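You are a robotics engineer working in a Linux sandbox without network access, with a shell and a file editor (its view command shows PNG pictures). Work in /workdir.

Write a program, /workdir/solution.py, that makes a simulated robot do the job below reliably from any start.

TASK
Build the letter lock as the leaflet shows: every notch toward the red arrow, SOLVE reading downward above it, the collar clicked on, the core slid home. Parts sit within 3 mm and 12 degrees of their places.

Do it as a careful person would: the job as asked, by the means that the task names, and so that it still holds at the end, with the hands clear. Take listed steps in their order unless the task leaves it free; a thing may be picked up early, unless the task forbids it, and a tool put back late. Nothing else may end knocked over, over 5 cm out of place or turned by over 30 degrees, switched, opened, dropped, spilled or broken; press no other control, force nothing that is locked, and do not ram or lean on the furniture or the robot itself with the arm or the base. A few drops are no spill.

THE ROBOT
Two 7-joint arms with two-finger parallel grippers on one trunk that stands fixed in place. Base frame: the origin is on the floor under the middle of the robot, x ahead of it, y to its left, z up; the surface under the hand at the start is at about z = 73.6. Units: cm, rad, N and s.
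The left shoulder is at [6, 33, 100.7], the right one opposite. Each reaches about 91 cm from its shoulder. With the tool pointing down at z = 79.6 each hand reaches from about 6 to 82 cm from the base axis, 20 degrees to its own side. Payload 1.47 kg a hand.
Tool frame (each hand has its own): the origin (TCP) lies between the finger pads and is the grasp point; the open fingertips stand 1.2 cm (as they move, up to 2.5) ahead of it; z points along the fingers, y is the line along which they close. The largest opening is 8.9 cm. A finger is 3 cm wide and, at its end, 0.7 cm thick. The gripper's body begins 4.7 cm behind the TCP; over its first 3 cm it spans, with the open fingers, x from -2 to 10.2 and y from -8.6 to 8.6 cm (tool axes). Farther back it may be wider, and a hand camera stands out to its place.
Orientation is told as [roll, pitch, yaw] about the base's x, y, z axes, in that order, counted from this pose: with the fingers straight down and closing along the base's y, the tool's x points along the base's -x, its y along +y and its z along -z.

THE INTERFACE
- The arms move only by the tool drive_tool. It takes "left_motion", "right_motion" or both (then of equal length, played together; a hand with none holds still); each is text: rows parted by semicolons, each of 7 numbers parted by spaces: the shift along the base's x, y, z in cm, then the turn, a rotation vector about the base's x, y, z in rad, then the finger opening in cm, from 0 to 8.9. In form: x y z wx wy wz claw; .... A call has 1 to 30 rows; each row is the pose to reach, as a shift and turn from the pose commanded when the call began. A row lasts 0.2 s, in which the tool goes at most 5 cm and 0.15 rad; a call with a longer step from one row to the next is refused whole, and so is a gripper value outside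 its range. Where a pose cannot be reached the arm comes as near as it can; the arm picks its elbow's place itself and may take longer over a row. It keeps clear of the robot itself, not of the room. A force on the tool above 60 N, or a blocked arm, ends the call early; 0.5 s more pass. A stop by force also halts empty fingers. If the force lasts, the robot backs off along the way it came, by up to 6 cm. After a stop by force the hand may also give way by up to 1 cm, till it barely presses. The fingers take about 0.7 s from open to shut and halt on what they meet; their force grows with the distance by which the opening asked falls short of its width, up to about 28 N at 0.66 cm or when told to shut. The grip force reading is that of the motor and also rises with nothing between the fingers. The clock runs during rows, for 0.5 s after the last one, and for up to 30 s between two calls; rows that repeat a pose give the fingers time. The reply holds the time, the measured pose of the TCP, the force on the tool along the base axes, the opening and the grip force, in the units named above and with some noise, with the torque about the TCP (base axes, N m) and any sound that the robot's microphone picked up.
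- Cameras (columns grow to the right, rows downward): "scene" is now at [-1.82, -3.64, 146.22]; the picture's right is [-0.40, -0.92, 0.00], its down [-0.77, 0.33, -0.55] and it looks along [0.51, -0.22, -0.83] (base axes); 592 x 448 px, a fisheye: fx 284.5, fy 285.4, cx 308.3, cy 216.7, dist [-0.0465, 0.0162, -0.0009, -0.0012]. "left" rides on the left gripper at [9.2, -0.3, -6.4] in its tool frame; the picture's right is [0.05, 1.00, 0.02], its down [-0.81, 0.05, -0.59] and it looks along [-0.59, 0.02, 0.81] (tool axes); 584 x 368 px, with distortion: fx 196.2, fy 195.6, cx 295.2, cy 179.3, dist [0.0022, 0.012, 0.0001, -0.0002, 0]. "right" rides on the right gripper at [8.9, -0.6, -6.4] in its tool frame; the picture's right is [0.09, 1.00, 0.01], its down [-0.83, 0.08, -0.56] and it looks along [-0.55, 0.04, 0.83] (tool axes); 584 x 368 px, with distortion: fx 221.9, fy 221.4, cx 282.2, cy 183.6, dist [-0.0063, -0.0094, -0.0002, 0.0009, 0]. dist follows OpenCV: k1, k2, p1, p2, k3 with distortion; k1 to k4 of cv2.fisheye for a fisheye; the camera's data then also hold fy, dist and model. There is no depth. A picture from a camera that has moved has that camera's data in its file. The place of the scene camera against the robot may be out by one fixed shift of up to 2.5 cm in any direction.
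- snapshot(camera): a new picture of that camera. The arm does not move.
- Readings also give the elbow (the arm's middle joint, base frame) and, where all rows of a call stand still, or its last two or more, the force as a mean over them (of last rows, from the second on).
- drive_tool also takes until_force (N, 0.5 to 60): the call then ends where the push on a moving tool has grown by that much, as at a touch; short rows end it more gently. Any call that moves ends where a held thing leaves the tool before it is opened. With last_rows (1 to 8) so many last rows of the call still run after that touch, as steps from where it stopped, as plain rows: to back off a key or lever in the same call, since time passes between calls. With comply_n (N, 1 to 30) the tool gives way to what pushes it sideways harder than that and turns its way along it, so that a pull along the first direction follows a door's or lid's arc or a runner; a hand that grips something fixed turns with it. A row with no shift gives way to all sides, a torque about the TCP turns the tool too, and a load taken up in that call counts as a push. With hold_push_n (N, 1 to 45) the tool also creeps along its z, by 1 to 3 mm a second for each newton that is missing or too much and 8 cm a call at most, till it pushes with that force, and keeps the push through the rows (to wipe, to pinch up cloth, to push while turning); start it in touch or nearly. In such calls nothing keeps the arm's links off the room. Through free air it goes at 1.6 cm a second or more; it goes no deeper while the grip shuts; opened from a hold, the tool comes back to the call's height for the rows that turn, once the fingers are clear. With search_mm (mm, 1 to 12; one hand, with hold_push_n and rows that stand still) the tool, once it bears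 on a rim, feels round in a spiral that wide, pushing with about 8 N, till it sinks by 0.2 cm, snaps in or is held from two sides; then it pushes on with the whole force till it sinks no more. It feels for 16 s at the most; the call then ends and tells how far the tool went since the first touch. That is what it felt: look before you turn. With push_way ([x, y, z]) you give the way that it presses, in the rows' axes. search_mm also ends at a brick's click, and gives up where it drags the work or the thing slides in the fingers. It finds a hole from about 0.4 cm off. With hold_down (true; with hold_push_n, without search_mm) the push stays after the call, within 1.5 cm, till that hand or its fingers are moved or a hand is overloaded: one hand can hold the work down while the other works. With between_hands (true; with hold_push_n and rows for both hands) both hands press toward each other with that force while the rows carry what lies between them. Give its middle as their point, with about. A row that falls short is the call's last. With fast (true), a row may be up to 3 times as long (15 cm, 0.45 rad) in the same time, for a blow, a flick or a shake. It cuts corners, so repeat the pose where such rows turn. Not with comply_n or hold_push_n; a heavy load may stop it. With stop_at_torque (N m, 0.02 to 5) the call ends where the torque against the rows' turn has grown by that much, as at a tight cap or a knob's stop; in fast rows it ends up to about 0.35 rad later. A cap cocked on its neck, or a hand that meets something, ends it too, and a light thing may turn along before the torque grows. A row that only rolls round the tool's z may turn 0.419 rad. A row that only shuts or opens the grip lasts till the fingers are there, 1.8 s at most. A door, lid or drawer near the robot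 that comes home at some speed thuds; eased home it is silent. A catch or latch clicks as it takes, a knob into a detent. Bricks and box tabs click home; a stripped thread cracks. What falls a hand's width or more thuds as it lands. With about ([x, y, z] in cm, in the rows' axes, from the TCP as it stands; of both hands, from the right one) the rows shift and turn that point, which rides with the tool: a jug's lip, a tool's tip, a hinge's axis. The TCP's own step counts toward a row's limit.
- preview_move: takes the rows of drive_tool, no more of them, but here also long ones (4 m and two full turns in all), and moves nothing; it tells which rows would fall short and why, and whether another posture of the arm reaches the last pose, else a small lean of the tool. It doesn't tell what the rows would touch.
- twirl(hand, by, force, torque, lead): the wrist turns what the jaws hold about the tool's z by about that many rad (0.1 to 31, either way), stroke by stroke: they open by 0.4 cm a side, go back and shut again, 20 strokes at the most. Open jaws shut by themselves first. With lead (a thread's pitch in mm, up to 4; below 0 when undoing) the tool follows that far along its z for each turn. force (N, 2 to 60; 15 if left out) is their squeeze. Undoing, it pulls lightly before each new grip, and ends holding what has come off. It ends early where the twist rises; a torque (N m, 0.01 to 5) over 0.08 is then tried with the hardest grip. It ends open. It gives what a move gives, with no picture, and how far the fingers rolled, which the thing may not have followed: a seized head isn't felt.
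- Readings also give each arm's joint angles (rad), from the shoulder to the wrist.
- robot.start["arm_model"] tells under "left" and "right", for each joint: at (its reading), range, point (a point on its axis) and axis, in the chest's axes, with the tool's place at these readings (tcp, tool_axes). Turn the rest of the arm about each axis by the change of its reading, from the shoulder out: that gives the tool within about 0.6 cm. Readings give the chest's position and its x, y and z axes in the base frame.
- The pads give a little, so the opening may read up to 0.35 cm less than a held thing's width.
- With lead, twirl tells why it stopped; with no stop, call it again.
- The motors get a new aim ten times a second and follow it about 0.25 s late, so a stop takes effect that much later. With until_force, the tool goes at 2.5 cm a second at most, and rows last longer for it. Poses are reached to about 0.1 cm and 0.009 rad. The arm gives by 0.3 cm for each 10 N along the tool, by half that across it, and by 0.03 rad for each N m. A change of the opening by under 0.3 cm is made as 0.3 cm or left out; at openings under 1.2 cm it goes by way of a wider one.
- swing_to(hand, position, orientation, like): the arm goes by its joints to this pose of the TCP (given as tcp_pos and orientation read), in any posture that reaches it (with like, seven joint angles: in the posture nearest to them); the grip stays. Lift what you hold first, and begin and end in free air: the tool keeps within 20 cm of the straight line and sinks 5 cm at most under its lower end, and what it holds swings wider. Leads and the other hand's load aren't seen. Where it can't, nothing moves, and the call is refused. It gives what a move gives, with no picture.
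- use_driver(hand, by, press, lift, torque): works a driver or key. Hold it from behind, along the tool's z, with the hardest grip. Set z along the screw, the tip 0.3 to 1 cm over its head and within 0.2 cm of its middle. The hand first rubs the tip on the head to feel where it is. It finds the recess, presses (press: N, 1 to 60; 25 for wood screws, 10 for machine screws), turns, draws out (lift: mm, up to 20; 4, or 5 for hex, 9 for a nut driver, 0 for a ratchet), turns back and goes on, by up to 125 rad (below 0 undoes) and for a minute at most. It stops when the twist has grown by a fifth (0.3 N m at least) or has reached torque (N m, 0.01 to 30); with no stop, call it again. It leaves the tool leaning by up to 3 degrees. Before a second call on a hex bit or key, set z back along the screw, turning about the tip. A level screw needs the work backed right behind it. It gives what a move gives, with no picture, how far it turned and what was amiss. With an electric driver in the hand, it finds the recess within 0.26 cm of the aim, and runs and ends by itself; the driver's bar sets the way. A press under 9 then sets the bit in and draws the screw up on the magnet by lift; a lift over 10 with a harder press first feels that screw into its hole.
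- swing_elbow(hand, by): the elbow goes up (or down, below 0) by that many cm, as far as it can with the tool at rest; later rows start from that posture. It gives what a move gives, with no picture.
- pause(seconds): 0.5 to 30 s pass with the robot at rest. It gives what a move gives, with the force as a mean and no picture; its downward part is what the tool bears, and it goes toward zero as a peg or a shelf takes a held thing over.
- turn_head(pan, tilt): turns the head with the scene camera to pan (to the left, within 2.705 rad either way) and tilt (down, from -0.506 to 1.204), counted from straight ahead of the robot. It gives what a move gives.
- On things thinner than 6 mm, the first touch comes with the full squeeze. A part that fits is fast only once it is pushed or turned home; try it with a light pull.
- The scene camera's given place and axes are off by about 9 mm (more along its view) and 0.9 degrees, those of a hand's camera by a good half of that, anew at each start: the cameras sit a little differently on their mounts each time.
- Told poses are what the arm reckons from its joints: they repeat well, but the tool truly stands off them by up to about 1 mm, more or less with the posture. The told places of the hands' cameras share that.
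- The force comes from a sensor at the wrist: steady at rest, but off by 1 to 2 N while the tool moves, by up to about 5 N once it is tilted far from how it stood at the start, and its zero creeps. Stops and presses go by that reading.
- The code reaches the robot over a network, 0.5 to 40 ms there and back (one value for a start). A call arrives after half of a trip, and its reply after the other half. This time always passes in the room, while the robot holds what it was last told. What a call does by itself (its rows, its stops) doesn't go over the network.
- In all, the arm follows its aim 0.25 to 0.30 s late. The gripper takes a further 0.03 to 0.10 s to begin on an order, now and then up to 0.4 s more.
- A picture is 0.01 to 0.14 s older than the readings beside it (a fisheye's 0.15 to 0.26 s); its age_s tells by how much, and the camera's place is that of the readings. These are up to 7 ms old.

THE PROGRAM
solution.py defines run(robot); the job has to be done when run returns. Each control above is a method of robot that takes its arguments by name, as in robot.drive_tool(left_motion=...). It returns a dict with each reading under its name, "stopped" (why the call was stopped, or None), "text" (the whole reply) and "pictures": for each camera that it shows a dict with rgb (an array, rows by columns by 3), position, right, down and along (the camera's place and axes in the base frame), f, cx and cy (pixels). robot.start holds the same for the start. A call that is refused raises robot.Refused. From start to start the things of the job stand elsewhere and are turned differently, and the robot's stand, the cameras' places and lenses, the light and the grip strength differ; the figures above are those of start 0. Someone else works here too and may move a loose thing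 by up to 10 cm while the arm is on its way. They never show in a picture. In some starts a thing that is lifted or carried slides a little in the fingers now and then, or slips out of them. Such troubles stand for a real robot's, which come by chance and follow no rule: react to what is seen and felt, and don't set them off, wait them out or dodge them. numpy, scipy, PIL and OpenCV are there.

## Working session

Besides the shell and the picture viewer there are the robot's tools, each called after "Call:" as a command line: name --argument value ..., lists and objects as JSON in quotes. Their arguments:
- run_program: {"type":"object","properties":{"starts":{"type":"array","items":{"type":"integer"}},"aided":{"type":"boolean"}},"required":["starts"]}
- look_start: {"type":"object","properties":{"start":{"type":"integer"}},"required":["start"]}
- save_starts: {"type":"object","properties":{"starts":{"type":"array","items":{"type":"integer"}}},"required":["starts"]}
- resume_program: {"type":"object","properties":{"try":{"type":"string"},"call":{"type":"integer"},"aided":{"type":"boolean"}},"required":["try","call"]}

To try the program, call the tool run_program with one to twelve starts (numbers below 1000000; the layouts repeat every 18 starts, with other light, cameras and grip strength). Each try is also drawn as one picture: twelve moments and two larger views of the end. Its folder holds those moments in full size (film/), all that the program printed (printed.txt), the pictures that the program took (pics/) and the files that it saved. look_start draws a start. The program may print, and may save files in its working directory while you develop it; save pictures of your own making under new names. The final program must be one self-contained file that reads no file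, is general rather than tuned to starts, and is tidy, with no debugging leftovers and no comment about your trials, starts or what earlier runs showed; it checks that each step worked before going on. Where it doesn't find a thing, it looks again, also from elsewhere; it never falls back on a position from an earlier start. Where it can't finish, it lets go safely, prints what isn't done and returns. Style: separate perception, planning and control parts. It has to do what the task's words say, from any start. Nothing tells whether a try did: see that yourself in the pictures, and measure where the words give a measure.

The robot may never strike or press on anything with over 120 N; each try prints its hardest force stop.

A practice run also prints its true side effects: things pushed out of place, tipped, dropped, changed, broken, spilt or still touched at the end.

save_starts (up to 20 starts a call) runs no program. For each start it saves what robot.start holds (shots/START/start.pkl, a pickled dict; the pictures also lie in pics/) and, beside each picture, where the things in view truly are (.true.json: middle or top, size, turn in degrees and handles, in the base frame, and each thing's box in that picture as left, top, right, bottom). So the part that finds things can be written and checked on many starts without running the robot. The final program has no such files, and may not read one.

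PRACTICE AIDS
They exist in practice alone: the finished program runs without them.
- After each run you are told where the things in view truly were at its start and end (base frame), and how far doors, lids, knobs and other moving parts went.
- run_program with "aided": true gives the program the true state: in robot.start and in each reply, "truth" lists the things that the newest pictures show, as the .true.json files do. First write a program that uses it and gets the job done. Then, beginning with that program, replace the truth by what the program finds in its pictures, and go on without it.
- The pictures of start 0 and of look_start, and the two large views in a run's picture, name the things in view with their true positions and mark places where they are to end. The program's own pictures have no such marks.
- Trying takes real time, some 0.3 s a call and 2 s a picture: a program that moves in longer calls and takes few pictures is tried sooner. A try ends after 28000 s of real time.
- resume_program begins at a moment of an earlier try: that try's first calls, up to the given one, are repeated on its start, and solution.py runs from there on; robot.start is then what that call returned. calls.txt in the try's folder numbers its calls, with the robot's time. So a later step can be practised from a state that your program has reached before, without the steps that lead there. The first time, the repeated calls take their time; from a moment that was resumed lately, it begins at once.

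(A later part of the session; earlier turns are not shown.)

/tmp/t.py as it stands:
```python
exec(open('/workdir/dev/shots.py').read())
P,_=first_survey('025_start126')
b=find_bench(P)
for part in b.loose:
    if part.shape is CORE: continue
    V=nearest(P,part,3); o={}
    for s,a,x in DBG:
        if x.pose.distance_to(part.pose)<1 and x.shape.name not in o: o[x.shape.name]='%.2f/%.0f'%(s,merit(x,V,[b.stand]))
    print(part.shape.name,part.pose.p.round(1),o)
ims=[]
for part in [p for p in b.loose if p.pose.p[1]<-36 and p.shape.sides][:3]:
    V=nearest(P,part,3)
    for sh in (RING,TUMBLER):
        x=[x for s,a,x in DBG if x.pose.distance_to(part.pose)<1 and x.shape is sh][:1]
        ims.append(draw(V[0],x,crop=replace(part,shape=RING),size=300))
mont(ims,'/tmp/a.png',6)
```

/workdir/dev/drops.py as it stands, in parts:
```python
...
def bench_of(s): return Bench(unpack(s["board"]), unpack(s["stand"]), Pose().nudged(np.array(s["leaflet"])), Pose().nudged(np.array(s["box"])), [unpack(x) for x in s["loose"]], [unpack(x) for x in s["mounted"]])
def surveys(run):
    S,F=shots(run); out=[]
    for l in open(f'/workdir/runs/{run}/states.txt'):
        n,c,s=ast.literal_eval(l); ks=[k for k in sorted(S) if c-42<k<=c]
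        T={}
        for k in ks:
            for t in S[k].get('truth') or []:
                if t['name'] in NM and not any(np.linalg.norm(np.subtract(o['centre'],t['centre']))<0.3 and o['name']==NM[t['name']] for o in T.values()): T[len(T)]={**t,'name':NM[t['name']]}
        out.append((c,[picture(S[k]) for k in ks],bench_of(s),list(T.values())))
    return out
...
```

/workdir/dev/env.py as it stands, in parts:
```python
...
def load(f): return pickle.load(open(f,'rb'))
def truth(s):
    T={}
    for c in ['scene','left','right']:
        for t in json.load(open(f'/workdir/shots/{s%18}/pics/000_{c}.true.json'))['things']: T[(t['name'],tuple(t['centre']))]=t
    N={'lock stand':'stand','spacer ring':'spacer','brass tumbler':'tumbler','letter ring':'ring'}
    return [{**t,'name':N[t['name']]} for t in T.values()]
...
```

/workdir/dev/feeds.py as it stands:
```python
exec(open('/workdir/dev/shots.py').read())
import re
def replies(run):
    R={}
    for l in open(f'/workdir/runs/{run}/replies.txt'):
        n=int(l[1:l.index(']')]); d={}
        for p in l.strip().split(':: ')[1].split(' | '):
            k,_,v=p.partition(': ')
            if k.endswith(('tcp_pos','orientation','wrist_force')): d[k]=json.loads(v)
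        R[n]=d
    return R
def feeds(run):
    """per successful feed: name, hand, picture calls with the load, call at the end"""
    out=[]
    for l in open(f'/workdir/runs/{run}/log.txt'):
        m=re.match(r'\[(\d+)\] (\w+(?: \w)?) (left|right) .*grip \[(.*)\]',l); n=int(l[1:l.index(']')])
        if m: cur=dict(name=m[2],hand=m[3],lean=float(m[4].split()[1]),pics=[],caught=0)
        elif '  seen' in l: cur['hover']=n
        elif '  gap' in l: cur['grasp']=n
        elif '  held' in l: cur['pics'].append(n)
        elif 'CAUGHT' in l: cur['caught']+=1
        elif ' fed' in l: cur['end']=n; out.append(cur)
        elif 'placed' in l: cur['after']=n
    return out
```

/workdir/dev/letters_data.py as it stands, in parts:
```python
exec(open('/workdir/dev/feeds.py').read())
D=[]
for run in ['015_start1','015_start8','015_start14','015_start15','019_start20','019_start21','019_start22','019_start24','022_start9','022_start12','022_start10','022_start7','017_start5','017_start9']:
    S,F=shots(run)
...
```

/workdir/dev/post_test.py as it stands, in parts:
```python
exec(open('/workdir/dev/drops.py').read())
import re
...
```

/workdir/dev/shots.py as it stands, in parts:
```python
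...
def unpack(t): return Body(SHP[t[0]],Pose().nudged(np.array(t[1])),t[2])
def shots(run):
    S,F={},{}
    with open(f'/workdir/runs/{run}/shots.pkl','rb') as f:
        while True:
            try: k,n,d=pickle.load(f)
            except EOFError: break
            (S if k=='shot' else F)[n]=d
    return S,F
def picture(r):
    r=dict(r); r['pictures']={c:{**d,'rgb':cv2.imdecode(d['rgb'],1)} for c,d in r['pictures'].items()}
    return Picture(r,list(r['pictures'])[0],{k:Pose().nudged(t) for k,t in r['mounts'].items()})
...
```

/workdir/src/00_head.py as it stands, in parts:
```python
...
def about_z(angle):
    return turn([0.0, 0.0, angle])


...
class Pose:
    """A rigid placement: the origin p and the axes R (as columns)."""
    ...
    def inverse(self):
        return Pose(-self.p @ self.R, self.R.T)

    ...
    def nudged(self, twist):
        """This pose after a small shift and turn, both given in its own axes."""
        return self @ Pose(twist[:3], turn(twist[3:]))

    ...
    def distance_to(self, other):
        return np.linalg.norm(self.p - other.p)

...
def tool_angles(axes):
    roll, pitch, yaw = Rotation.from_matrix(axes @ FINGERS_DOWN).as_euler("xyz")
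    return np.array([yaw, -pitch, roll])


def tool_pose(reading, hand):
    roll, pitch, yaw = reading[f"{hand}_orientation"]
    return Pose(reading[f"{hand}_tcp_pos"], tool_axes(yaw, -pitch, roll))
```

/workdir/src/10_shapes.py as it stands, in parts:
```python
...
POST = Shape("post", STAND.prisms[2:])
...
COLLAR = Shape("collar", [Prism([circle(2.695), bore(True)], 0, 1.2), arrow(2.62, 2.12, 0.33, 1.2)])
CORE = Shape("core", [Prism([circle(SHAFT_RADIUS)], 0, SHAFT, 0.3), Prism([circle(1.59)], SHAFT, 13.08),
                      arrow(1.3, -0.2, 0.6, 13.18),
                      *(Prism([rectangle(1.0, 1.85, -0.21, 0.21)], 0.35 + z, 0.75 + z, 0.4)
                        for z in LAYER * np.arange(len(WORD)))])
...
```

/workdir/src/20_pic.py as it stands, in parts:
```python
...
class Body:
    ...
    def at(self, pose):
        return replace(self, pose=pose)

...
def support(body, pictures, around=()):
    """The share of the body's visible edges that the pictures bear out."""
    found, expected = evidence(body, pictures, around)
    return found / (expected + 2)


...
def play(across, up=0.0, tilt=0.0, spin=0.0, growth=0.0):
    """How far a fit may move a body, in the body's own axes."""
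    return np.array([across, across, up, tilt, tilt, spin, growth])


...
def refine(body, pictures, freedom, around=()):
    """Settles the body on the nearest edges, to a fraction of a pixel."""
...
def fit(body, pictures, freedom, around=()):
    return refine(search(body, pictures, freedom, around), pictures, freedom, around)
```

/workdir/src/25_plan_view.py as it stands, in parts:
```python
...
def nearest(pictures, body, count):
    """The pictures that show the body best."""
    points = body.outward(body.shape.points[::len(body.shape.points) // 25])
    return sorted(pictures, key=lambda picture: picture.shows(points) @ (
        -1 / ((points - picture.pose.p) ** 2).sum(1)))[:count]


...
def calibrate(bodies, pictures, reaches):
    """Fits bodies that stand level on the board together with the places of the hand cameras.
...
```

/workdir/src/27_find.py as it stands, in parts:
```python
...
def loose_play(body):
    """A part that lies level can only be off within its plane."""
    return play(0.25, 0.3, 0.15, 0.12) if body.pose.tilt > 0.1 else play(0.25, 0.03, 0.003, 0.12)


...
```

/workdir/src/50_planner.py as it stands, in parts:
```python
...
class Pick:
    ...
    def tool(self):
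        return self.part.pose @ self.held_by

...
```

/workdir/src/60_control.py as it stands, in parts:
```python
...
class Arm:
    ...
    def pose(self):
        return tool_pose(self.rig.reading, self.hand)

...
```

View /tmp/a.png

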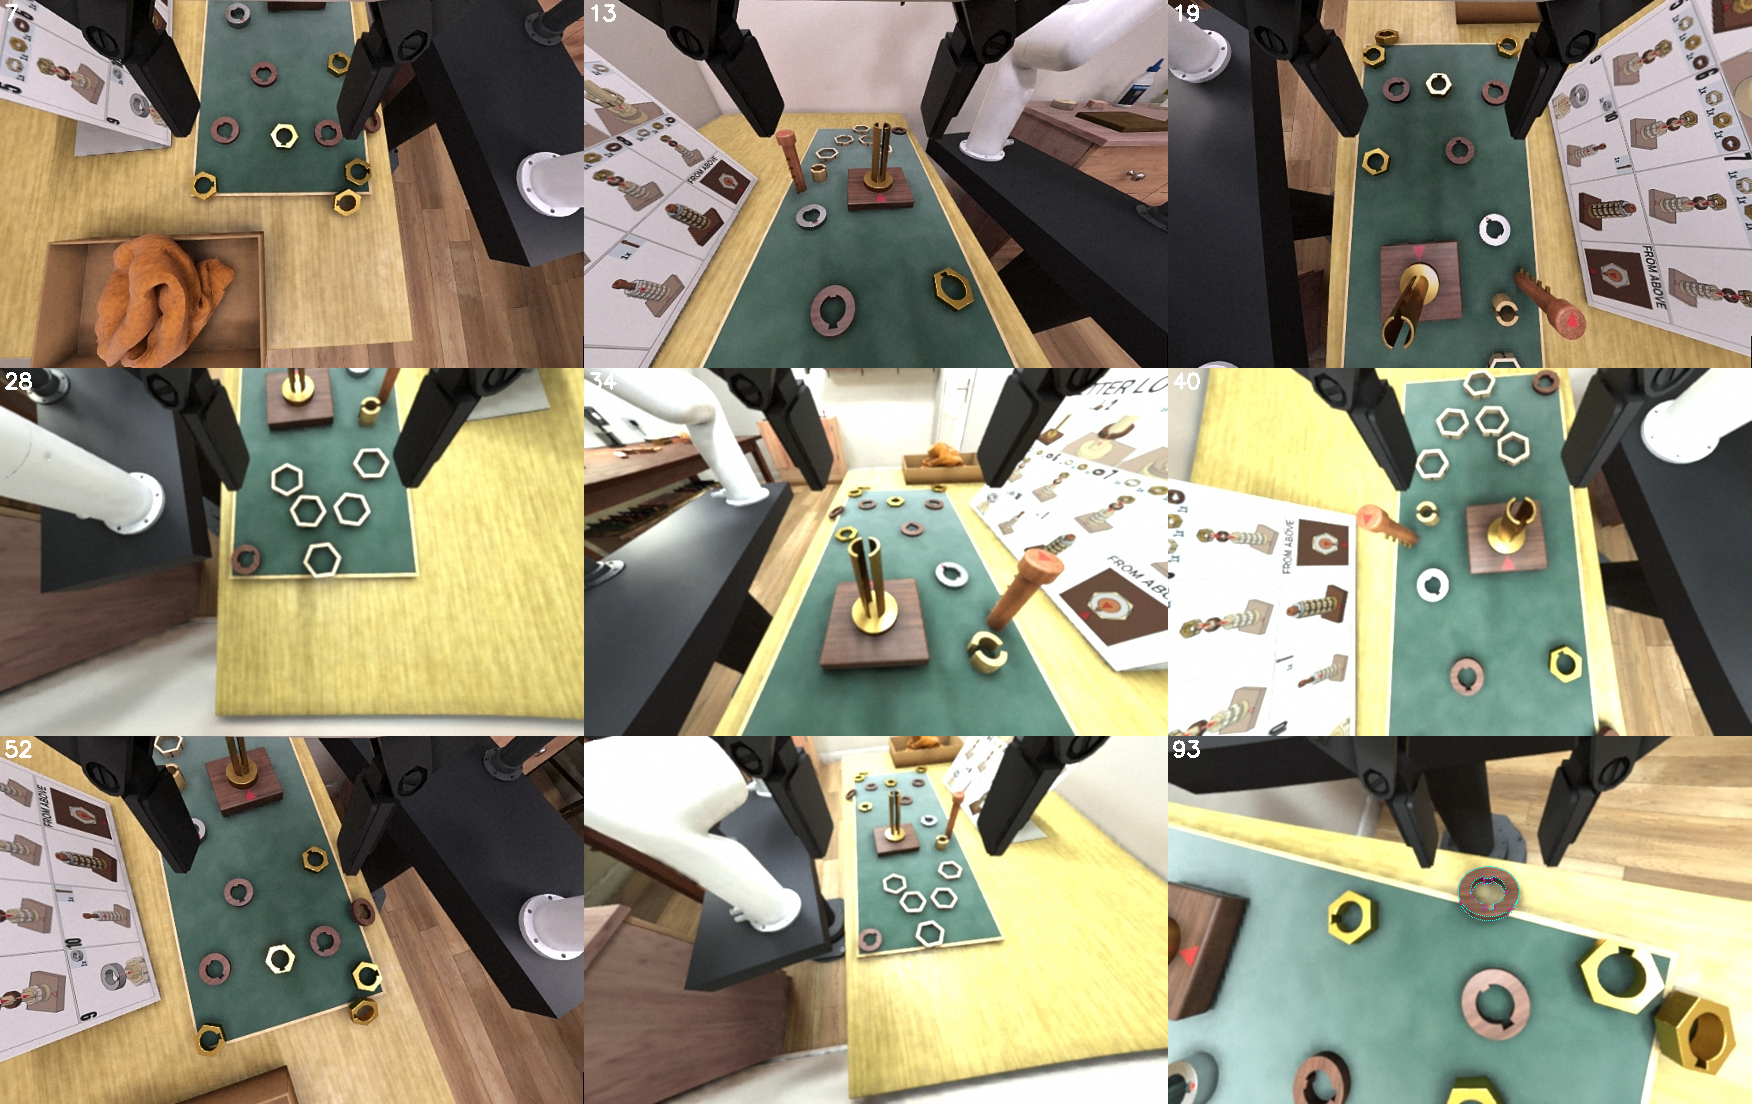

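Call:
save_starts --starts '[200,201,202,203,204,205,206,207,208,209,210,211,212,213,214,215,216,217,218,219]'

```text
shots/200: start.pkl, pics/000_scene.true.json, pics/000_right.true.json, pics/000_left.true.json
shots/201: start.pkl, pics/000_scene.true.json, pics/000_right.true.json, pics/000_left.true.json
shots/202: start.pkl, pics/000_scene.true.json, pics/000_right.true.json, pics/000_left.true.json
shots/203: start.pkl, pics/000_scene.true.json, pics/000_right.true.json, pics/000_left.true.json
shots/204: start.pkl, pics/000_scene.true.json, pics/000_right.true.json, pics/000_left.true.json
shots/205: start.pkl, pics/000_scene.true.json, pics/000_right.true.json, pics/000_left.true.json
shots/206: start.pkl, pics/000_scene.true.json, pics/000_right.true.json, pics/000_left.true.json
shots/207: start.pkl, pics/000_scene.true.json, pics/000_right.true.json, pics/000_left.true.json
shots/208: start.pkl, pics/000_scene.true.json, pics/000_right.true.json, pics/000_left.true.json
shots/209: start.pkl, pics/000_scene.true.json, pics/000_right.true.json, pics/000_left.true.json
shots/210: start.pkl, pics/000_scene.true.json, pics/000_right.true.json, pics/000_left.true.json
shots/211: start.pkl, pics/000_scene.true.json, pics/000_right.true.json, pics/000_left.true.json
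shots/212: start.pkl, pics/000_scene.true.json, pics/000_right.true.json, pics/000_left.true.json
shots/213: start.pkl, pics/000_scene.true.json, pics/000_right.true.json, pics/000_left.true.json
shots/214: start.pkl, pics/000_scene.true.json, pics/000_right.true.json, pics/000_left.true.json
shots/215: start.pkl, pics/000_scene.true.json, pics/000_right.true.json, pics/000_left.true.json
shots/216: start.pkl, pics/000_scene.true.json, pics/000_right.true.json, pics/000_left.true.json
shots/217: start.pkl, pics/000_scene.true.json, pics/000_right.true.json, pics/000_left.true.json
shots/218: start.pkl, pics/000_scene.true.json, pics/000_right.true.json, pics/000_left.true.json
shots/219: start.pkl, pics/000_scene.true.json, pics/000_right.true.json, pics/000_left.true.json
```

```bash
cd /workdir && cat >> dev/shots.py <<'EOF'
def first_survey(run):
    S,F=shots(run); ks=[k for k in sorted(S) if 'scene' not in S[k]['pictures']]
    end=int(open(f'/workdir/runs/{run}/log.txt').readline()[1:].split(']')[0]) if os.path.exists(f'/workdir/runs/{run}/log.txt') else 999
    P=[picture(S[k]) for k in ks if k<=end]
    for p in P: p.mounts=P[0].mounts
    return P,[S[k] for k in ks if k<=end]
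EOF
sed -i "s/^S,F=shots('025_start126').*/P,_=first_survey('025_start126')/" /tmp/t.py && python3 /tmp/t.py && cp /tmp/a.png /tmp/b.png
```

```text
tumbler [54.  12.3 75.1] {'tumbler': '0.62/104'}
tumbler [39.5 -0.2 75.1] {'tumbler': '0.57/72'}
tumbler [42.8 22.  75.1] {'tumbler': '0.54/55'}
tumbler [ 37.  -37.5  75.1] {'tumbler': '0.53/85', 'letter ring': '0.47/101', 'spacer': '0.36/48', 'collar': '0.34/48'}
tumbler [ 39.2 -44.3  75.1] {'tumbler': '0.52/91', 'letter ring': '0.48/113', 'spacer': '0.30/50', 'collar': '0.28/47'}
tumbler [ 39.4 -53.3  75.1] {'tumbler': '0.48/83', 'letter ring': '0.48/123', 'spacer': '0.30/53', 'collar': '0.28/51'}
tumbler [ 46.7 -46.   75.1] {'tumbler': '0.45/72', 'letter ring': '0.41/93', 'spacer': '0.26/41', 'collar': '0.26/43'}
tumbler [70.  17.9 75.1] {'tumbler': '0.44/50', 'spacer': '0.25/21', 'letter ring': '0.22/24', 'collar': '0.20/18'}
letter ring [ 52.6 -38.5  75.1] {'letter ring': '0.41/76', 'tumbler': '0.41/62', 'collar': '0.26/44', 'spacer': '0.25/41'}
spacer [64.4  8.4 75.1] {'spacer': '0.51/77', 'collar': '0.47/58'}
spacer [45.8 13.5 75.1] {'spacer': '0.49/71', 'collar': '0.42/49', 'letter ring': '0.19/21'}
spacer [54.7 -1.6 75.1] {'spacer': '0.47/74', 'collar': '0.35/64', 'letter ring': '0.18/28'}
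spacer [ 26.5 -49.9  75.1] {'spacer': '0.45/78', 'collar': '0.42/61', 'tumbler': '0.33/42'}
tumbler [46.1 26.5 74.8] {'tumbler': '0.49/50', 'spacer': '0.28/33', 'collar': '0.24/23'}
spacer [37.  12.5 75. ] {'spacer': '0.50/32', 'collar': '0.42/26', 'tumbler': '0.21/14', 'letter ring': '0.19/6'}
collar [ 56.9 -16.6  76. ] {'spacer': '0.39/75', 'collar': '0.37/58', 'letter ring': '0.19/24'}
```

View /tmp/b.png

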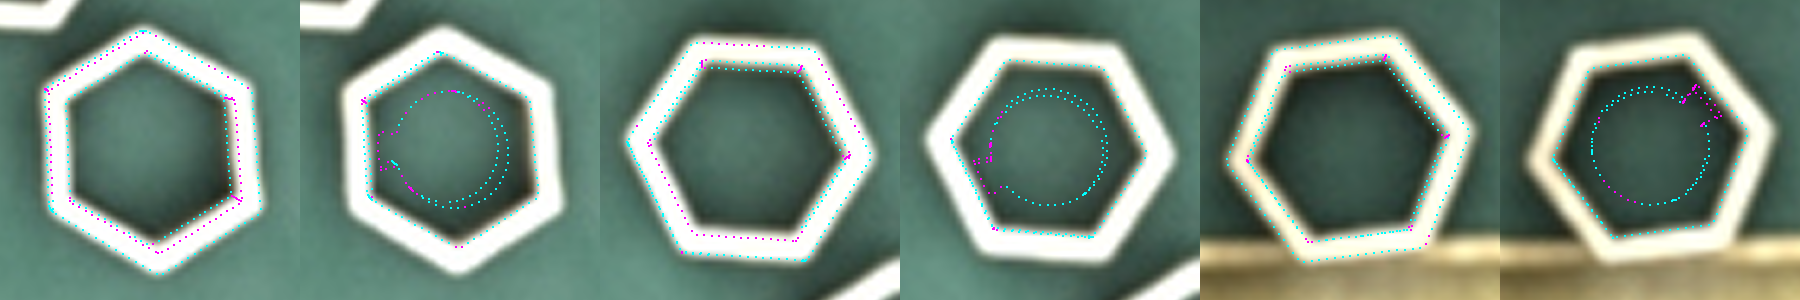

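```bash
cd /workdir && cat > dev/cams.py <<'EOF'
import pickle,glob,cv2,numpy as np,sys,os
def stats(rgb):
    g=cv2.cvtColor(np.asarray(rgb),cv2.COLOR_RGB2GRAY).astype(np.float32)
    def grad(s):
        b=cv2.GaussianBlur(g,(0,0),s); return np.hypot(cv2.Scharr(b,-1,1,0),cv2.Scharr(b,-1,0,1))/32
    a,b=grad(0.5),grad(2.0); m=(b>np.percentile(b,98))&(a>=cv2.dilate(a,np.ones((3,3)))*0.95)
    n=np.abs(g-cv2.GaussianBlur(g,(0,0),1.5))[b<np.percentile(b,40)]
    c=np.asarray(rgb).reshape(-1,3).mean(0)
    return np.median(g),(g>248).mean(),np.median(a[m]/b[m]),np.median(n)*1.48,np.log(c[2]/c[0])
if __name__=='__main__':
    R=[]
    for f in sorted(glob.glob('shots/*/start.pkl'),key=lambda f:int(f.split('/')[1])):
        s=pickle.load(open(f,'rb'))
        for c in ('left','right'): R.append((f.split('/')[1]+c[0],*stats(s['pictures'][c]['rgb']),s['pictures'][c]['f']))
    for i,name in enumerate(('median','clipped','sharp','noise','blue','f'),1):
        o=sorted(R,key=lambda r:r[i]); print(name,' '.join('%s:%.3g'%(r[0],r[i]) for r in o[:7]),'| %.3g |'%o[len(o)//2][i],' '.join('%s:%.3g'%(r[0],r[i]) for r in o[-7:]))
    for r in R:
        if r[0][:-1] in sys.argv[1:]: print(r[0],np.round(r[1:],2))
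EOF
python3 dev/cams.py; python3 - <<'EOF'
import sys; sys.path.insert(0,'/workdir/dev')
from cams import *
for c in ('left','right'):
    f=sorted(glob.glob(f'/workdir/runs/025_start126/pics/*{c}.png'))[0]; print(f,np.round(stats(cv2.imread(f)[...,::-1].copy()),2))
EOF
```

```text
median 217l:71 16l:76 5r:83 3r:84 12r:85 211r:85 7l:88 | 104 | 201l:128 8r:130 206r:132 202r:133 215l:135 202l:144 14r:165
clipped 0l:0 0r:0 2l:0 3r:0 4l:0 5l:0 5r:0 | 0 | 205l:0.00133 209r:0.00172 204r:0.00295 215l:0.00692 2r:0.0147 14r:0.0215 201l:0.0485
sharp 209r:1.74 211l:1.79 208l:1.93 217r:1.93 218l:1.94 219l:1.94 36r:1.96 | 2.36 | 13l:2.67 8r:2.68 36l:2.69 214l:2.71 8l:2.73 4r:2.73 5r:2.8
noise 17r:0.646 15r:0.694 14r:0.716 1r:0.747 212r:0.748 215r:0.766 204l:0.831 | 1.26 | 201l:2.02 8l:2.05 10r:2.09 0l:2.14 10l:2.14 1l:2.27 208l:2.29
blue 206l:-0.683 4l:-0.616 16l:-0.601 6r:-0.6 206r:-0.599 3l:-0.595 205l:-0.588 | -0.429 | 15r:-0.309 216r:-0.308 204l:-0.3 212r:-0.289 215l:-0.288 17r:-0.279 11l:-0.266
f 209l:156 218r:158 15r:160 11l:160 7l:161 8r:166 206r:168 | 194 | 16l:235 208r:241 210l:241 13r:244 3r:244 218l:249 217l:279
/workdir/runs/025_start126/pics/000_left.png [116.     0.     2.8    1.77  -0.3 ]
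/workdir/runs/025_start126/pics/000_right.png [ 1.69e+02  3.00e-02  2.23e+00  1.37e+00 -2.60e-01]
```

Call:
save_starts --starts '[220,221,222,223,224,225,226,227,228,229,230,231,232,233,234,235,236,237,238,239]'

```text
shots/220: start.pkl, pics/000_scene.true.json, pics/000_right.true.json, pics/000_left.true.json
shots/221: start.pkl, pics/000_scene.true.json, pics/000_right.true.json, pics/000_left.true.json
shots/222: start.pkl, pics/000_scene.true.json, pics/000_right.true.json, pics/000_left.true.json
shots/223: start.pkl, pics/000_scene.true.json, pics/000_right.true.json, pics/000_left.true.json
shots/224: start.pkl, pics/000_scene.true.json, pics/000_right.true.json, pics/000_left.true.json
shots/225: start.pkl, pics/000_scene.true.json, pics/000_right.true.json, pics/000_left.true.json
shots/226: start.pkl, pics/000_scene.true.json, pics/000_right.true.json, pics/000_left.true.json
shots/227: start.pkl, pics/000_scene.true.json, pics/000_right.true.json, pics/000_left.true.json
shots/228: start.pkl, pics/000_scene.true.json, pics/000_right.true.json, pics/000_left.true.json
shots/229: start.pkl, pics/000_scene.true.json, pics/000_right.true.json, pics/000_left.true.json
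shots/230: start.pkl, pics/000_scene.true.json, pics/000_right.true.json, pics/000_left.true.json
shots/231: start.pkl, pics/000_scene.true.json, pics/000_right.true.json, pics/000_left.true.json
shots/232: start.pkl, pics/000_scene.true.json, pics/000_right.true.json, pics/000_left.true.json
shots/233: start.pkl, pics/000_scene.true.json, pics/000_right.true.json, pics/000_left.true.json
shots/234: start.pkl, pics/000_scene.true.json, pics/000_right.true.json, pics/000_left.true.json
shots/235: start.pkl, pics/000_scene.true.json, pics/000_right.true.json, pics/000_left.true.json
shots/236: start.pkl, pics/000_scene.true.json, pics/000_right.true.json, pics/000_left.true.json
shots/237: start.pkl, pics/000_scene.true.json, pics/000_right.true.json, pics/000_left.true.json
shots/238: start.pkl, pics/000_scene.true.json, pics/000_right.true.json, pics/000_left.true.json
shots/239: start.pkl, pics/000_scene.true.json, pics/000_right.true.json, pics/000_left.true.json
```

Call:
save_starts --starts '[240,241,242,243,244,245,246,247,248,249,250,251,252,253,254,255,256,257,258,259]'

```text
shots/240: start.pkl, pics/000_scene.true.json, pics/000_right.true.json, pics/000_left.true.json
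shots/241: start.pkl, pics/000_scene.true.json, pics/000_right.true.json, pics/000_left.true.json
shots/242: start.pkl, pics/000_scene.true.json, pics/000_right.true.json, pics/000_left.true.json
shots/243: start.pkl, pics/000_scene.true.json, pics/000_right.true.json, pics/000_left.true.json
shots/244: start.pkl, pics/000_scene.true.json, pics/000_right.true.json, pics/000_left.true.json
shots/245: start.pkl, pics/000_scene.true.json, pics/000_right.true.json, pics/000_left.true.json
shots/246: start.pkl, pics/000_scene.true.json, pics/000_right.true.json, pics/000_left.true.json
shots/247: start.pkl, pics/000_scene.true.json, pics/000_right.true.json, pics/000_left.true.json
shots/248: start.pkl, pics/000_scene.true.json, pics/000_right.true.json, pics/000_left.true.json
shots/249: start.pkl, pics/000_scene.true.json, pics/000_right.true.json, pics/000_left.true.json
shots/250: start.pkl, pics/000_scene.true.json, pics/000_right.true.json, pics/000_left.true.json
shots/251: start.pkl, pics/000_scene.true.json, pics/000_right.true.json, pics/000_left.true.json
shots/252: start.pkl, pics/000_scene.true.json, pics/000_right.true.json, pics/000_left.true.json
shots/253: start.pkl, pics/000_scene.true.json, pics/000_right.true.json, pics/000_left.true.json
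shots/254: start.pkl, pics/000_scene.true.json, pics/000_right.true.json, pics/000_left.true.json
shots/255: start.pkl, pics/000_scene.true.json, pics/000_right.true.json, pics/000_left.true.json
shots/256: start.pkl, pics/000_scene.true.json, pics/000_right.true.json, pics/000_left.true.json
shots/257: start.pkl, pics/000_scene.true.json, pics/000_right.true.json, pics/000_left.true.json
shots/258: start.pkl, pics/000_scene.true.json, pics/000_right.true.json, pics/000_left.true.json
shots/259: start.pkl, pics/000_scene.true.json, pics/000_right.true.json, pics/000_left.true.json
```

Call:
save_starts --starts '[260,261,262,263,264,265,266,267,268,269,270,271,272,273,274,275,276,277,278,126]'

```text
shots/260: start.pkl, pics/000_scene.true.json, pics/000_right.true.json, pics/000_left.true.json
shots/261: start.pkl, pics/000_scene.true.json, pics/000_right.true.json, pics/000_left.true.json
shots/262: start.pkl, pics/000_scene.true.json, pics/000_right.true.json, pics/000_left.true.json
shots/263: start.pkl, pics/000_scene.true.json, pics/000_right.true.json, pics/000_left.true.json
shots/264: start.pkl, pics/000_scene.true.json, pics/000_right.true.json, pics/000_left.true.json
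shots/265: start.pkl, pics/000_scene.true.json, pics/000_right.true.json, pics/000_left.true.json
shots/266: start.pkl, pics/000_scene.true.json, pics/000_right.true.json, pics/000_left.true.json
shots/267: start.pkl, pics/000_scene.true.json, pics/000_right.true.json, pics/000_left.true.json
shots/268: start.pkl, pics/000_scene.true.json, pics/000_right.true.json, pics/000_left.true.json
shots/269: start.pkl, pics/000_scene.true.json, pics/000_right.true.json, pics/000_left.true.json
shots/270: start.pkl, pics/000_scene.true.json, pics/000_right.true.json, pics/000_left.true.json
shots/271: start.pkl, pics/000_scene.true.json, pics/000_right.true.json, pics/000_left.true.json
shots/272: start.pkl, pics/000_scene.true.json, pics/000_right.true.json, pics/000_left.true.json
shots/273: start.pkl, pics/000_scene.true.json, pics/000_right.true.json, pics/000_left.true.json
shots/274: start.pkl, pics/000_scene.true.json, pics/000_right.true.json, pics/000_left.true.json
shots/275: start.pkl, pics/000_scene.true.json, pics/000_right.true.json, pics/000_left.true.json
shots/276: start.pkl, pics/000_scene.true.json, pics/000_right.true.json, pics/000_left.true.json
shots/277: start.pkl, pics/000_scene.true.json, pics/000_right.true.json, pics/000_left.true.json
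shots/278: start.pkl, pics/000_scene.true.json, pics/000_right.true.json, pics/000_left.true.json
shots/126: start.pkl, pics/000_scene.true.json, pics/000_right.true.json, pics/000_left.true.json
```

```bash
cd /workdir; python3 dev/cams.py; cat > /tmp/g.py <<'EOF'
exec(open('/workdir/dev/drops.py').read())
def em(gamma):
    def edge_maps(image, blur):
        total = np.ones((1, 3), np.float32)
        lin=(np.maximum(image,0)+10)**gamma
        smooth = cv2.GaussianBlur(lin, (0, 0), blur)
        wide=cv2.GaussianBlur(np.maximum(image,0)+10,(0,0),8*blur); slope=gamma*wide**(gamma-1)
        dx, dy = (cv2.Scharr(smooth, cv2.CV_32F, *d, scale=1 / 32)/slope for d in ((1, 0), (0, 1)))
        xx, yy, xy = (cv2.transform(a * b, total) for a, b in ((dx, dx), (dy, dy), (dx, dy)))
        edges = np.dstack([xx - yy, 2 * xy])
        nearby = cv2.dilate(xx + yy, np.ones((2 * round(1.5 * blur) + 1,) * 2, np.uint8))
        grain = 1.3 * (1 + cv2.transform(wide, total) / 250)
        return edges / (600 * np.sqrt(xx + yy + 1e-6))[..., None], edges / (nearby + grain ** 2)[..., None]
    return edge_maps
for run in sys.argv[1:]:
    n,c,s=ast.literal_eval(open(f'runs/{run}/states.txt').readline()); b=bench_of(s)
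    P,_=first_survey(run)
    for k,t in s['mounts'].items(): P[0].mounts[k]=Pose().nudged(np.array(t))
    T=truth(int(run.split('start')[1]))
    for g in (1,1.6,2.2,3):
        edge_maps=em(g); o={}
        for p in P: p._edges=None
        for part in b.loose:
            t=min(T,key=lambda t:np.linalg.norm(part.pose.p[:2]-t['centre'][:2]))
            if part.pose.tilt>0.1 or part.shape is CORE: continue
            if part.shape is not COLLAR: part=replace(part,shape=SH[t['name']])
            else: part=part.at(Pose([*part.pose.p[:2],b.board.pose.p[2]],about_z(part.pose.yaw)))
            V=nearest(P,part,3); x=fit(part,V,loose_play(part),[b.stand]); y=refine(x,V,play(.1,0,0,.1,.03))
            o.setdefault(part.shape.name,[]).append((support(x,V,[b.stand]),y.scale/x.scale))
        print(run,g,{k:np.mean(v,0) for k,v in sorted(o.items())})
EOF
python3 /tmp/g.py 025_start126 025_start133 025_start128 024_start113 | sed 's/array//g'
```

```text
median 232l:62 217l:71 16l:76 259l:78 236r:79 260r:79 5r:83 | 107 | 248r:141 275l:143 202l:144 271r:144 252r:147 14r:165 126r:169
clipped 0l:0 0r:0 2l:0 3r:0 4l:0 5l:0 5r:0 | 0 | 126r:0.0305 270r:0.0325 270l:0.0378 275l:0.042 275r:0.0427 269l:0.0433 201l:0.0485
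sharp 209r:1.74 221r:1.74 211l:1.79 245r:1.79 268l:1.8 272l:1.87 252l:1.89 | 2.33 | 262l:2.73 8l:2.73 4r:2.73 241l:2.74 243r:2.75 126l:2.8 5r:2.8
noise 17r:0.646 228r:0.691 15r:0.694 272r:0.699 268r:0.71 14r:0.716 1r:0.747 | 1.28 | 263l:2.25 1l:2.27 208l:2.29 238l:2.31 257l:2.33 262l:2.39 264l:2.44
blue 254l:-0.861 277l:-0.705 206l:-0.683 259l:-0.644 4l:-0.616 16l:-0.601 6r:-0.6 | -0.423 | 275r:-0.247 266r:-0.242 235l:-0.24 239r:-0.238 238r:-0.21 249r:-0.201 256r:-0.19
f 278r:153 209l:156 245r:157 250l:158 218r:158 15r:160 257r:160 | 191 | 210l:241 13r:244 3r:244 261l:248 218l:249 245l:262 217l:279Traceback (most recent call last):
  File "/tmp/g.py", line 26, in <module>
    if part.shape is not COLLAR: part=replace(part,shape=SH[t['name']])
                                                         ^^
NameError: name 'SH' is not defined. Did you mean: 'SHP'?
```

```bash
cd /workdir; echo "SH={'stand':STAND,'spacer':SPACER,'tumbler':TUMBLER,'ring':RING}" >> dev/shots.py; python3 /tmp/g.py 025_start126 025_start133 025_start128 024_start113 | sed 's/array//g'
```

```text
025_start126 1 {'collar': ([0.427, 1.009]), 'letter ring': ([0.461, 1.028]), 'spacer': ([0.586, 1.   ]), 'tumbler': ([0.608, 1.004])}
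025_start126 1.6 {'collar': ([0.442, 1.006]), 'letter ring': ([0.492, 1.025]), 'spacer': ([0.577, 0.999]), 'tumbler': ([0.594, 1.004])}
025_start126 2.2 {'collar': ([0.45 , 1.005]), 'letter ring': ([0.514, 1.021]), 'spacer': ([0.561, 0.999]), 'tumbler': ([0.566, 1.004])}
025_start126 3 {'collar': ([0.454, 1.005]), 'letter ring': ([0.536, 1.017]), 'spacer': ([0.533, 0.997]), 'tumbler': ([0.524, 1.003])}
025_start133 1 {'collar': ([0.546, 1.008]), 'letter ring': ([0.665, 1.006]), 'spacer': ([0.579, 1.002]), 'tumbler': ([0.591, 1.003])}
025_start133 1.6 {'collar': ([0.56 , 1.006]), 'letter ring': ([0.672, 1.004]), 'spacer': ([0.573, 1.002]), 'tumbler': ([0.58 , 1.003])}
025_start133 2.2 {'collar': ([0.555, 1.004]), 'letter ring': ([0.655, 1.003]), 'spacer': ([0.555, 1.002]), 'tumbler': ([0.556, 1.003])}
025_start133 3 {'collar': ([0.535, 1.002]), 'letter ring': ([0.612, 1.001]), 'spacer': ([0.522, 1.003]), 'tumbler': ([0.514, 1.003])}
025_start128 1 {'collar': ([0.583, 1.007]), 'letter ring': ([0.641, 1.002]), 'spacer': ([0.609, 1.002]), 'tumbler': ([0.608, 1.005])}
025_start128 1.6 {'collar': ([0.597, 1.004]), 'letter ring': ([0.634, 1.002]), 'spacer': ([0.601, 1.002]), 'tumbler': ([0.603, 1.004])}
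025_start128 2.2 {'collar': ([0.591, 1.002]), 'letter ring': ([0.609, 1.001]), 'spacer': ([0.58 , 1.002]), 'tumbler': ([0.581, 1.003])}
025_start128 3 {'collar': ([0.571, 1.001]), 'letter ring': ([0.564, 0.999]), 'spacer': ([0.544, 1.001]), 'tumbler': ([0.54 , 1.001])}
024_start113 1 {'collar': ([0.557, 1.011]), 'letter ring': ([0.651, 1.01 ]), 'spacer': ([0.611, 1.005]), 'tumbler': ([0.562, 1.012])}
024_start113 1.6 {'collar': ([0.585, 1.004]), 'letter ring': ([0.682, 1.006]), 'spacer': ([0.614, 1.002]), 'tumbler': ([0.581, 1.006])}
024_start113 2.2 {'collar': ([0.586, 1.   ]), 'letter ring': ([0.679, 1.004]), 'spacer': ([0.605, 1.001]), 'tumbler': ([0.571, 1.003])}
024_start113 3 {'collar': ([0.564, 0.995]), 'letter ring': ([0.654, 1.003]), 'spacer': ([0.58 , 0.999]), 'tumbler': ([0.536, 1.   ])}
```

```bash
cd /workdir && cat > dev/gamma_test.py <<'EOF'
exec(open('/workdir/dev/feeds.py').read()); exec(open('/workdir/dev/drops.py').read().split('\n',1)[1])
def em(gamma):
    def edge_maps(image, blur):
        total = np.ones((1, 3), np.float32)
        lin=(np.maximum(image,0)+10)**gamma
        smooth = cv2.GaussianBlur(lin, (0, 0), blur)
        wide=cv2.blur(np.maximum(image,0)+10,(25,25)); slope=gamma*wide**(gamma-1)
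        dx, dy = (cv2.Scharr(smooth, cv2.CV_32F, *d, scale=1 / 32)/slope for d in ((1, 0), (0, 1)))
        xx, yy, xy = (cv2.transform(a * b, total) for a, b in ((dx, dx), (dy, dy), (dx, dy)))
        edges = np.dstack([xx - yy, 2 * xy])
        nearby = cv2.dilate(xx + yy, np.ones((2 * round(1.5 * blur) + 1,) * 2, np.uint8))
        grain = 1.15 + cv2.transform(wide, total) / 190
        return edges / (600 * np.sqrt(xx + yy + 1e-6))[..., None], edges / (nearby + grain ** 2)[..., None]
    return edge_maps
g=float(sys.argv[1])
if g!=1: edge_maps=em(g)
D={}; ST=[]
for run in ['019_start20','019_start24','024_start113','024_start116','024_start123','024_start125','024_start120','025_start133','025_start136','025_start140']:
    n,c,s=ast.literal_eval(open(f'runs/{run}/states.txt').readline()); b=bench_of(s)
    P,_=first_survey(run); M=P[0].mounts
    for k,t in s['mounts'].items(): M[k]=Pose().nudged(np.array(t))
    on=[p for p in b.loose if p.pose.tilt<1e-4 and abs(p.pose.p[2]-b.board.pose.p[2])<1e-3]
    b.board,b.stand,*on=calibrate([b.board,b.stand,*on],P,(1.5,0.8)); del P
    S,F=shots(run)
    def pic(n): p=picture(S[n]); p.mounts=M; return p
    st=[]
    for f in feeds(run):
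        h=f['hand']; p=pic(f['hover']); x=replace(unpack(F[f['hover']][0][0]),scale=b.scale)
        if x.pose.tilt>0.05 or abs(x.pose.p[2]-b.board.pose.p[2])>0.4: continue
        x=x.at(Pose([*x.pose.p[:2],b.board.pose.p[2]],x.pose.R)); x=fit(x,[p],loose_play(x),[b.stand]); s0=support(x,[p],[b.stand])
        R=replies(run); load=tool_pose(R[f['grasp']],h).inverse()@x.pose
        n=f['pics'][-1-f['caught']]; p=pic(n); tool=tool_pose(S[n],h); x=x.at(tool@load)
        B=[replace(unpack(t),scale=b.scale) for t in F[n][0]]; stand=B[1].at(Pose([*B[1].pose.p[:2],b.board.pose.p[2]],B[1].pose.R))
        y=fit(x,[p],play(0.25, 0.2, 0.04, 0.06),[stand,*B[2:][-2:]]); Z=about_z(-tool_angles(tool.R)[0])
        s2=fit(stand,[p],play(0.3,spin=0.01),[y,*B[2:]]); s2=s2.at(refine(replace(s2,shape=POST),[p],play(0.15),[y,*B[2:]]).pose)
        if s2.pose.distance_to(b.stand.pose)<0.5: D.setdefault((f['name'].split()[0],abs(f['lean']) and f['lean']),[]).append([*(Z@(y.pose.p-x.pose.p)),*(Z@(s2.pose.p-b.stand.pose.p))[:2],s0,support(y,[p],[stand]),support(s2,[p],[y,*B[2:]])])
for k,v in sorted(D.items()):
    v=np.array(v)
    if len(v)>5: print(g,k,len(v),'med',np.median(v,0)[:5],'sd',np.clip(v,-.3,.3).std(0)[:5],'sup',v.mean(0)[5:].round(2),v.min(0)[5:].round(2))
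EOF
export OMP_NUM_THREADS=1 OPENBLAS_NUM_THREADS=1; python3 dev/gamma_test.py 1 > /tmp/o1 2>&1 & python3 dev/gamma_test.py 2 > /tmp/o2 2>&1; wait; cat /tmp/o1 /tmp/o2
```

```text
1.0 ('collar', 0.0) 8 med [ 0.014  0.023 -0.011 -0.028  0.012] sd [0.043 0.017 0.035 0.049 0.042] sup [0.57 0.63 0.51] [0.53 0.51 0.46]
1.0 ('core', 0.0) 10 med [0.015 0.001 0.048 0.025 0.008] sd [0.074 0.046 0.05  0.067 0.039] sup [0.48 0.41 0.55] [0.44 0.3  0.49]
1.0 ('ring', 0.0) 25 med [-0.034  0.045  0.05  -0.028  0.058] sd [0.042 0.028 0.038 0.077 0.043] sup [0.72 0.59 0.43] [0.66 0.49 0.39]
1.0 ('ring', 0.54) 20 med [-0.119  0.031  0.059 -0.089  0.01 ] sd [0.087 0.041 0.028 0.061 0.062] sup [0.67 0.5  0.42] [0.59 0.43 0.36]
1.0 ('spacer', 0.0) 41 med [ 0.013  0.023  0.017  0.015 -0.003] sd [0.042 0.032 0.031 0.06  0.047] sup [0.65 0.57 0.5 ] [0.58 0.39 0.45]
1.0 ('tumbler', 0.0) 37 med [ 0.031  0.011  0.039 -0.026  0.023] sd [0.047 0.033 0.053 0.059 0.063] sup [0.63 0.56 0.5 ] [0.53 0.43 0.43]
2.0 ('collar', 0.0) 8 med [ 0.012  0.021 -0.02  -0.032  0.013] sd [0.036 0.014 0.026 0.056 0.04 ] sup [0.59 0.64 0.48] [0.57 0.49 0.43]
2.0 ('core', 0.0) 10 med [ 0.06   0.017  0.051  0.024 -0.   ] sd [0.06  0.033 0.039 0.074 0.035] sup [0.49 0.4  0.53] [0.45 0.3  0.48]
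2.0 ('ring', 0.0) 25 med [-0.001  0.046  0.02  -0.03   0.064] sd [0.036 0.03  0.03  0.08  0.044] sup [0.71 0.59 0.42] [0.66 0.51 0.38]
2.0 ('ring', 0.54) 20 med [-0.079  0.033  0.044 -0.103  0.014] sd [0.064 0.044 0.024 0.054 0.06 ] sup [0.67 0.51 0.42] [0.6  0.43 0.35]
2.0 ('spacer', 0.0) 41 med [-0.     0.027  0.026  0.013  0.008] sd [0.042 0.032 0.031 0.065 0.044] sup [0.64 0.57 0.49] [0.56 0.39 0.44]
2.0 ('tumbler', 0.0) 37 med [0.032 0.016 0.019 0.002 0.026] sd [0.044 0.034 0.051 0.064 0.062] sup [0.62 0.54 0.48] [0.5  0.42 0.42]
```

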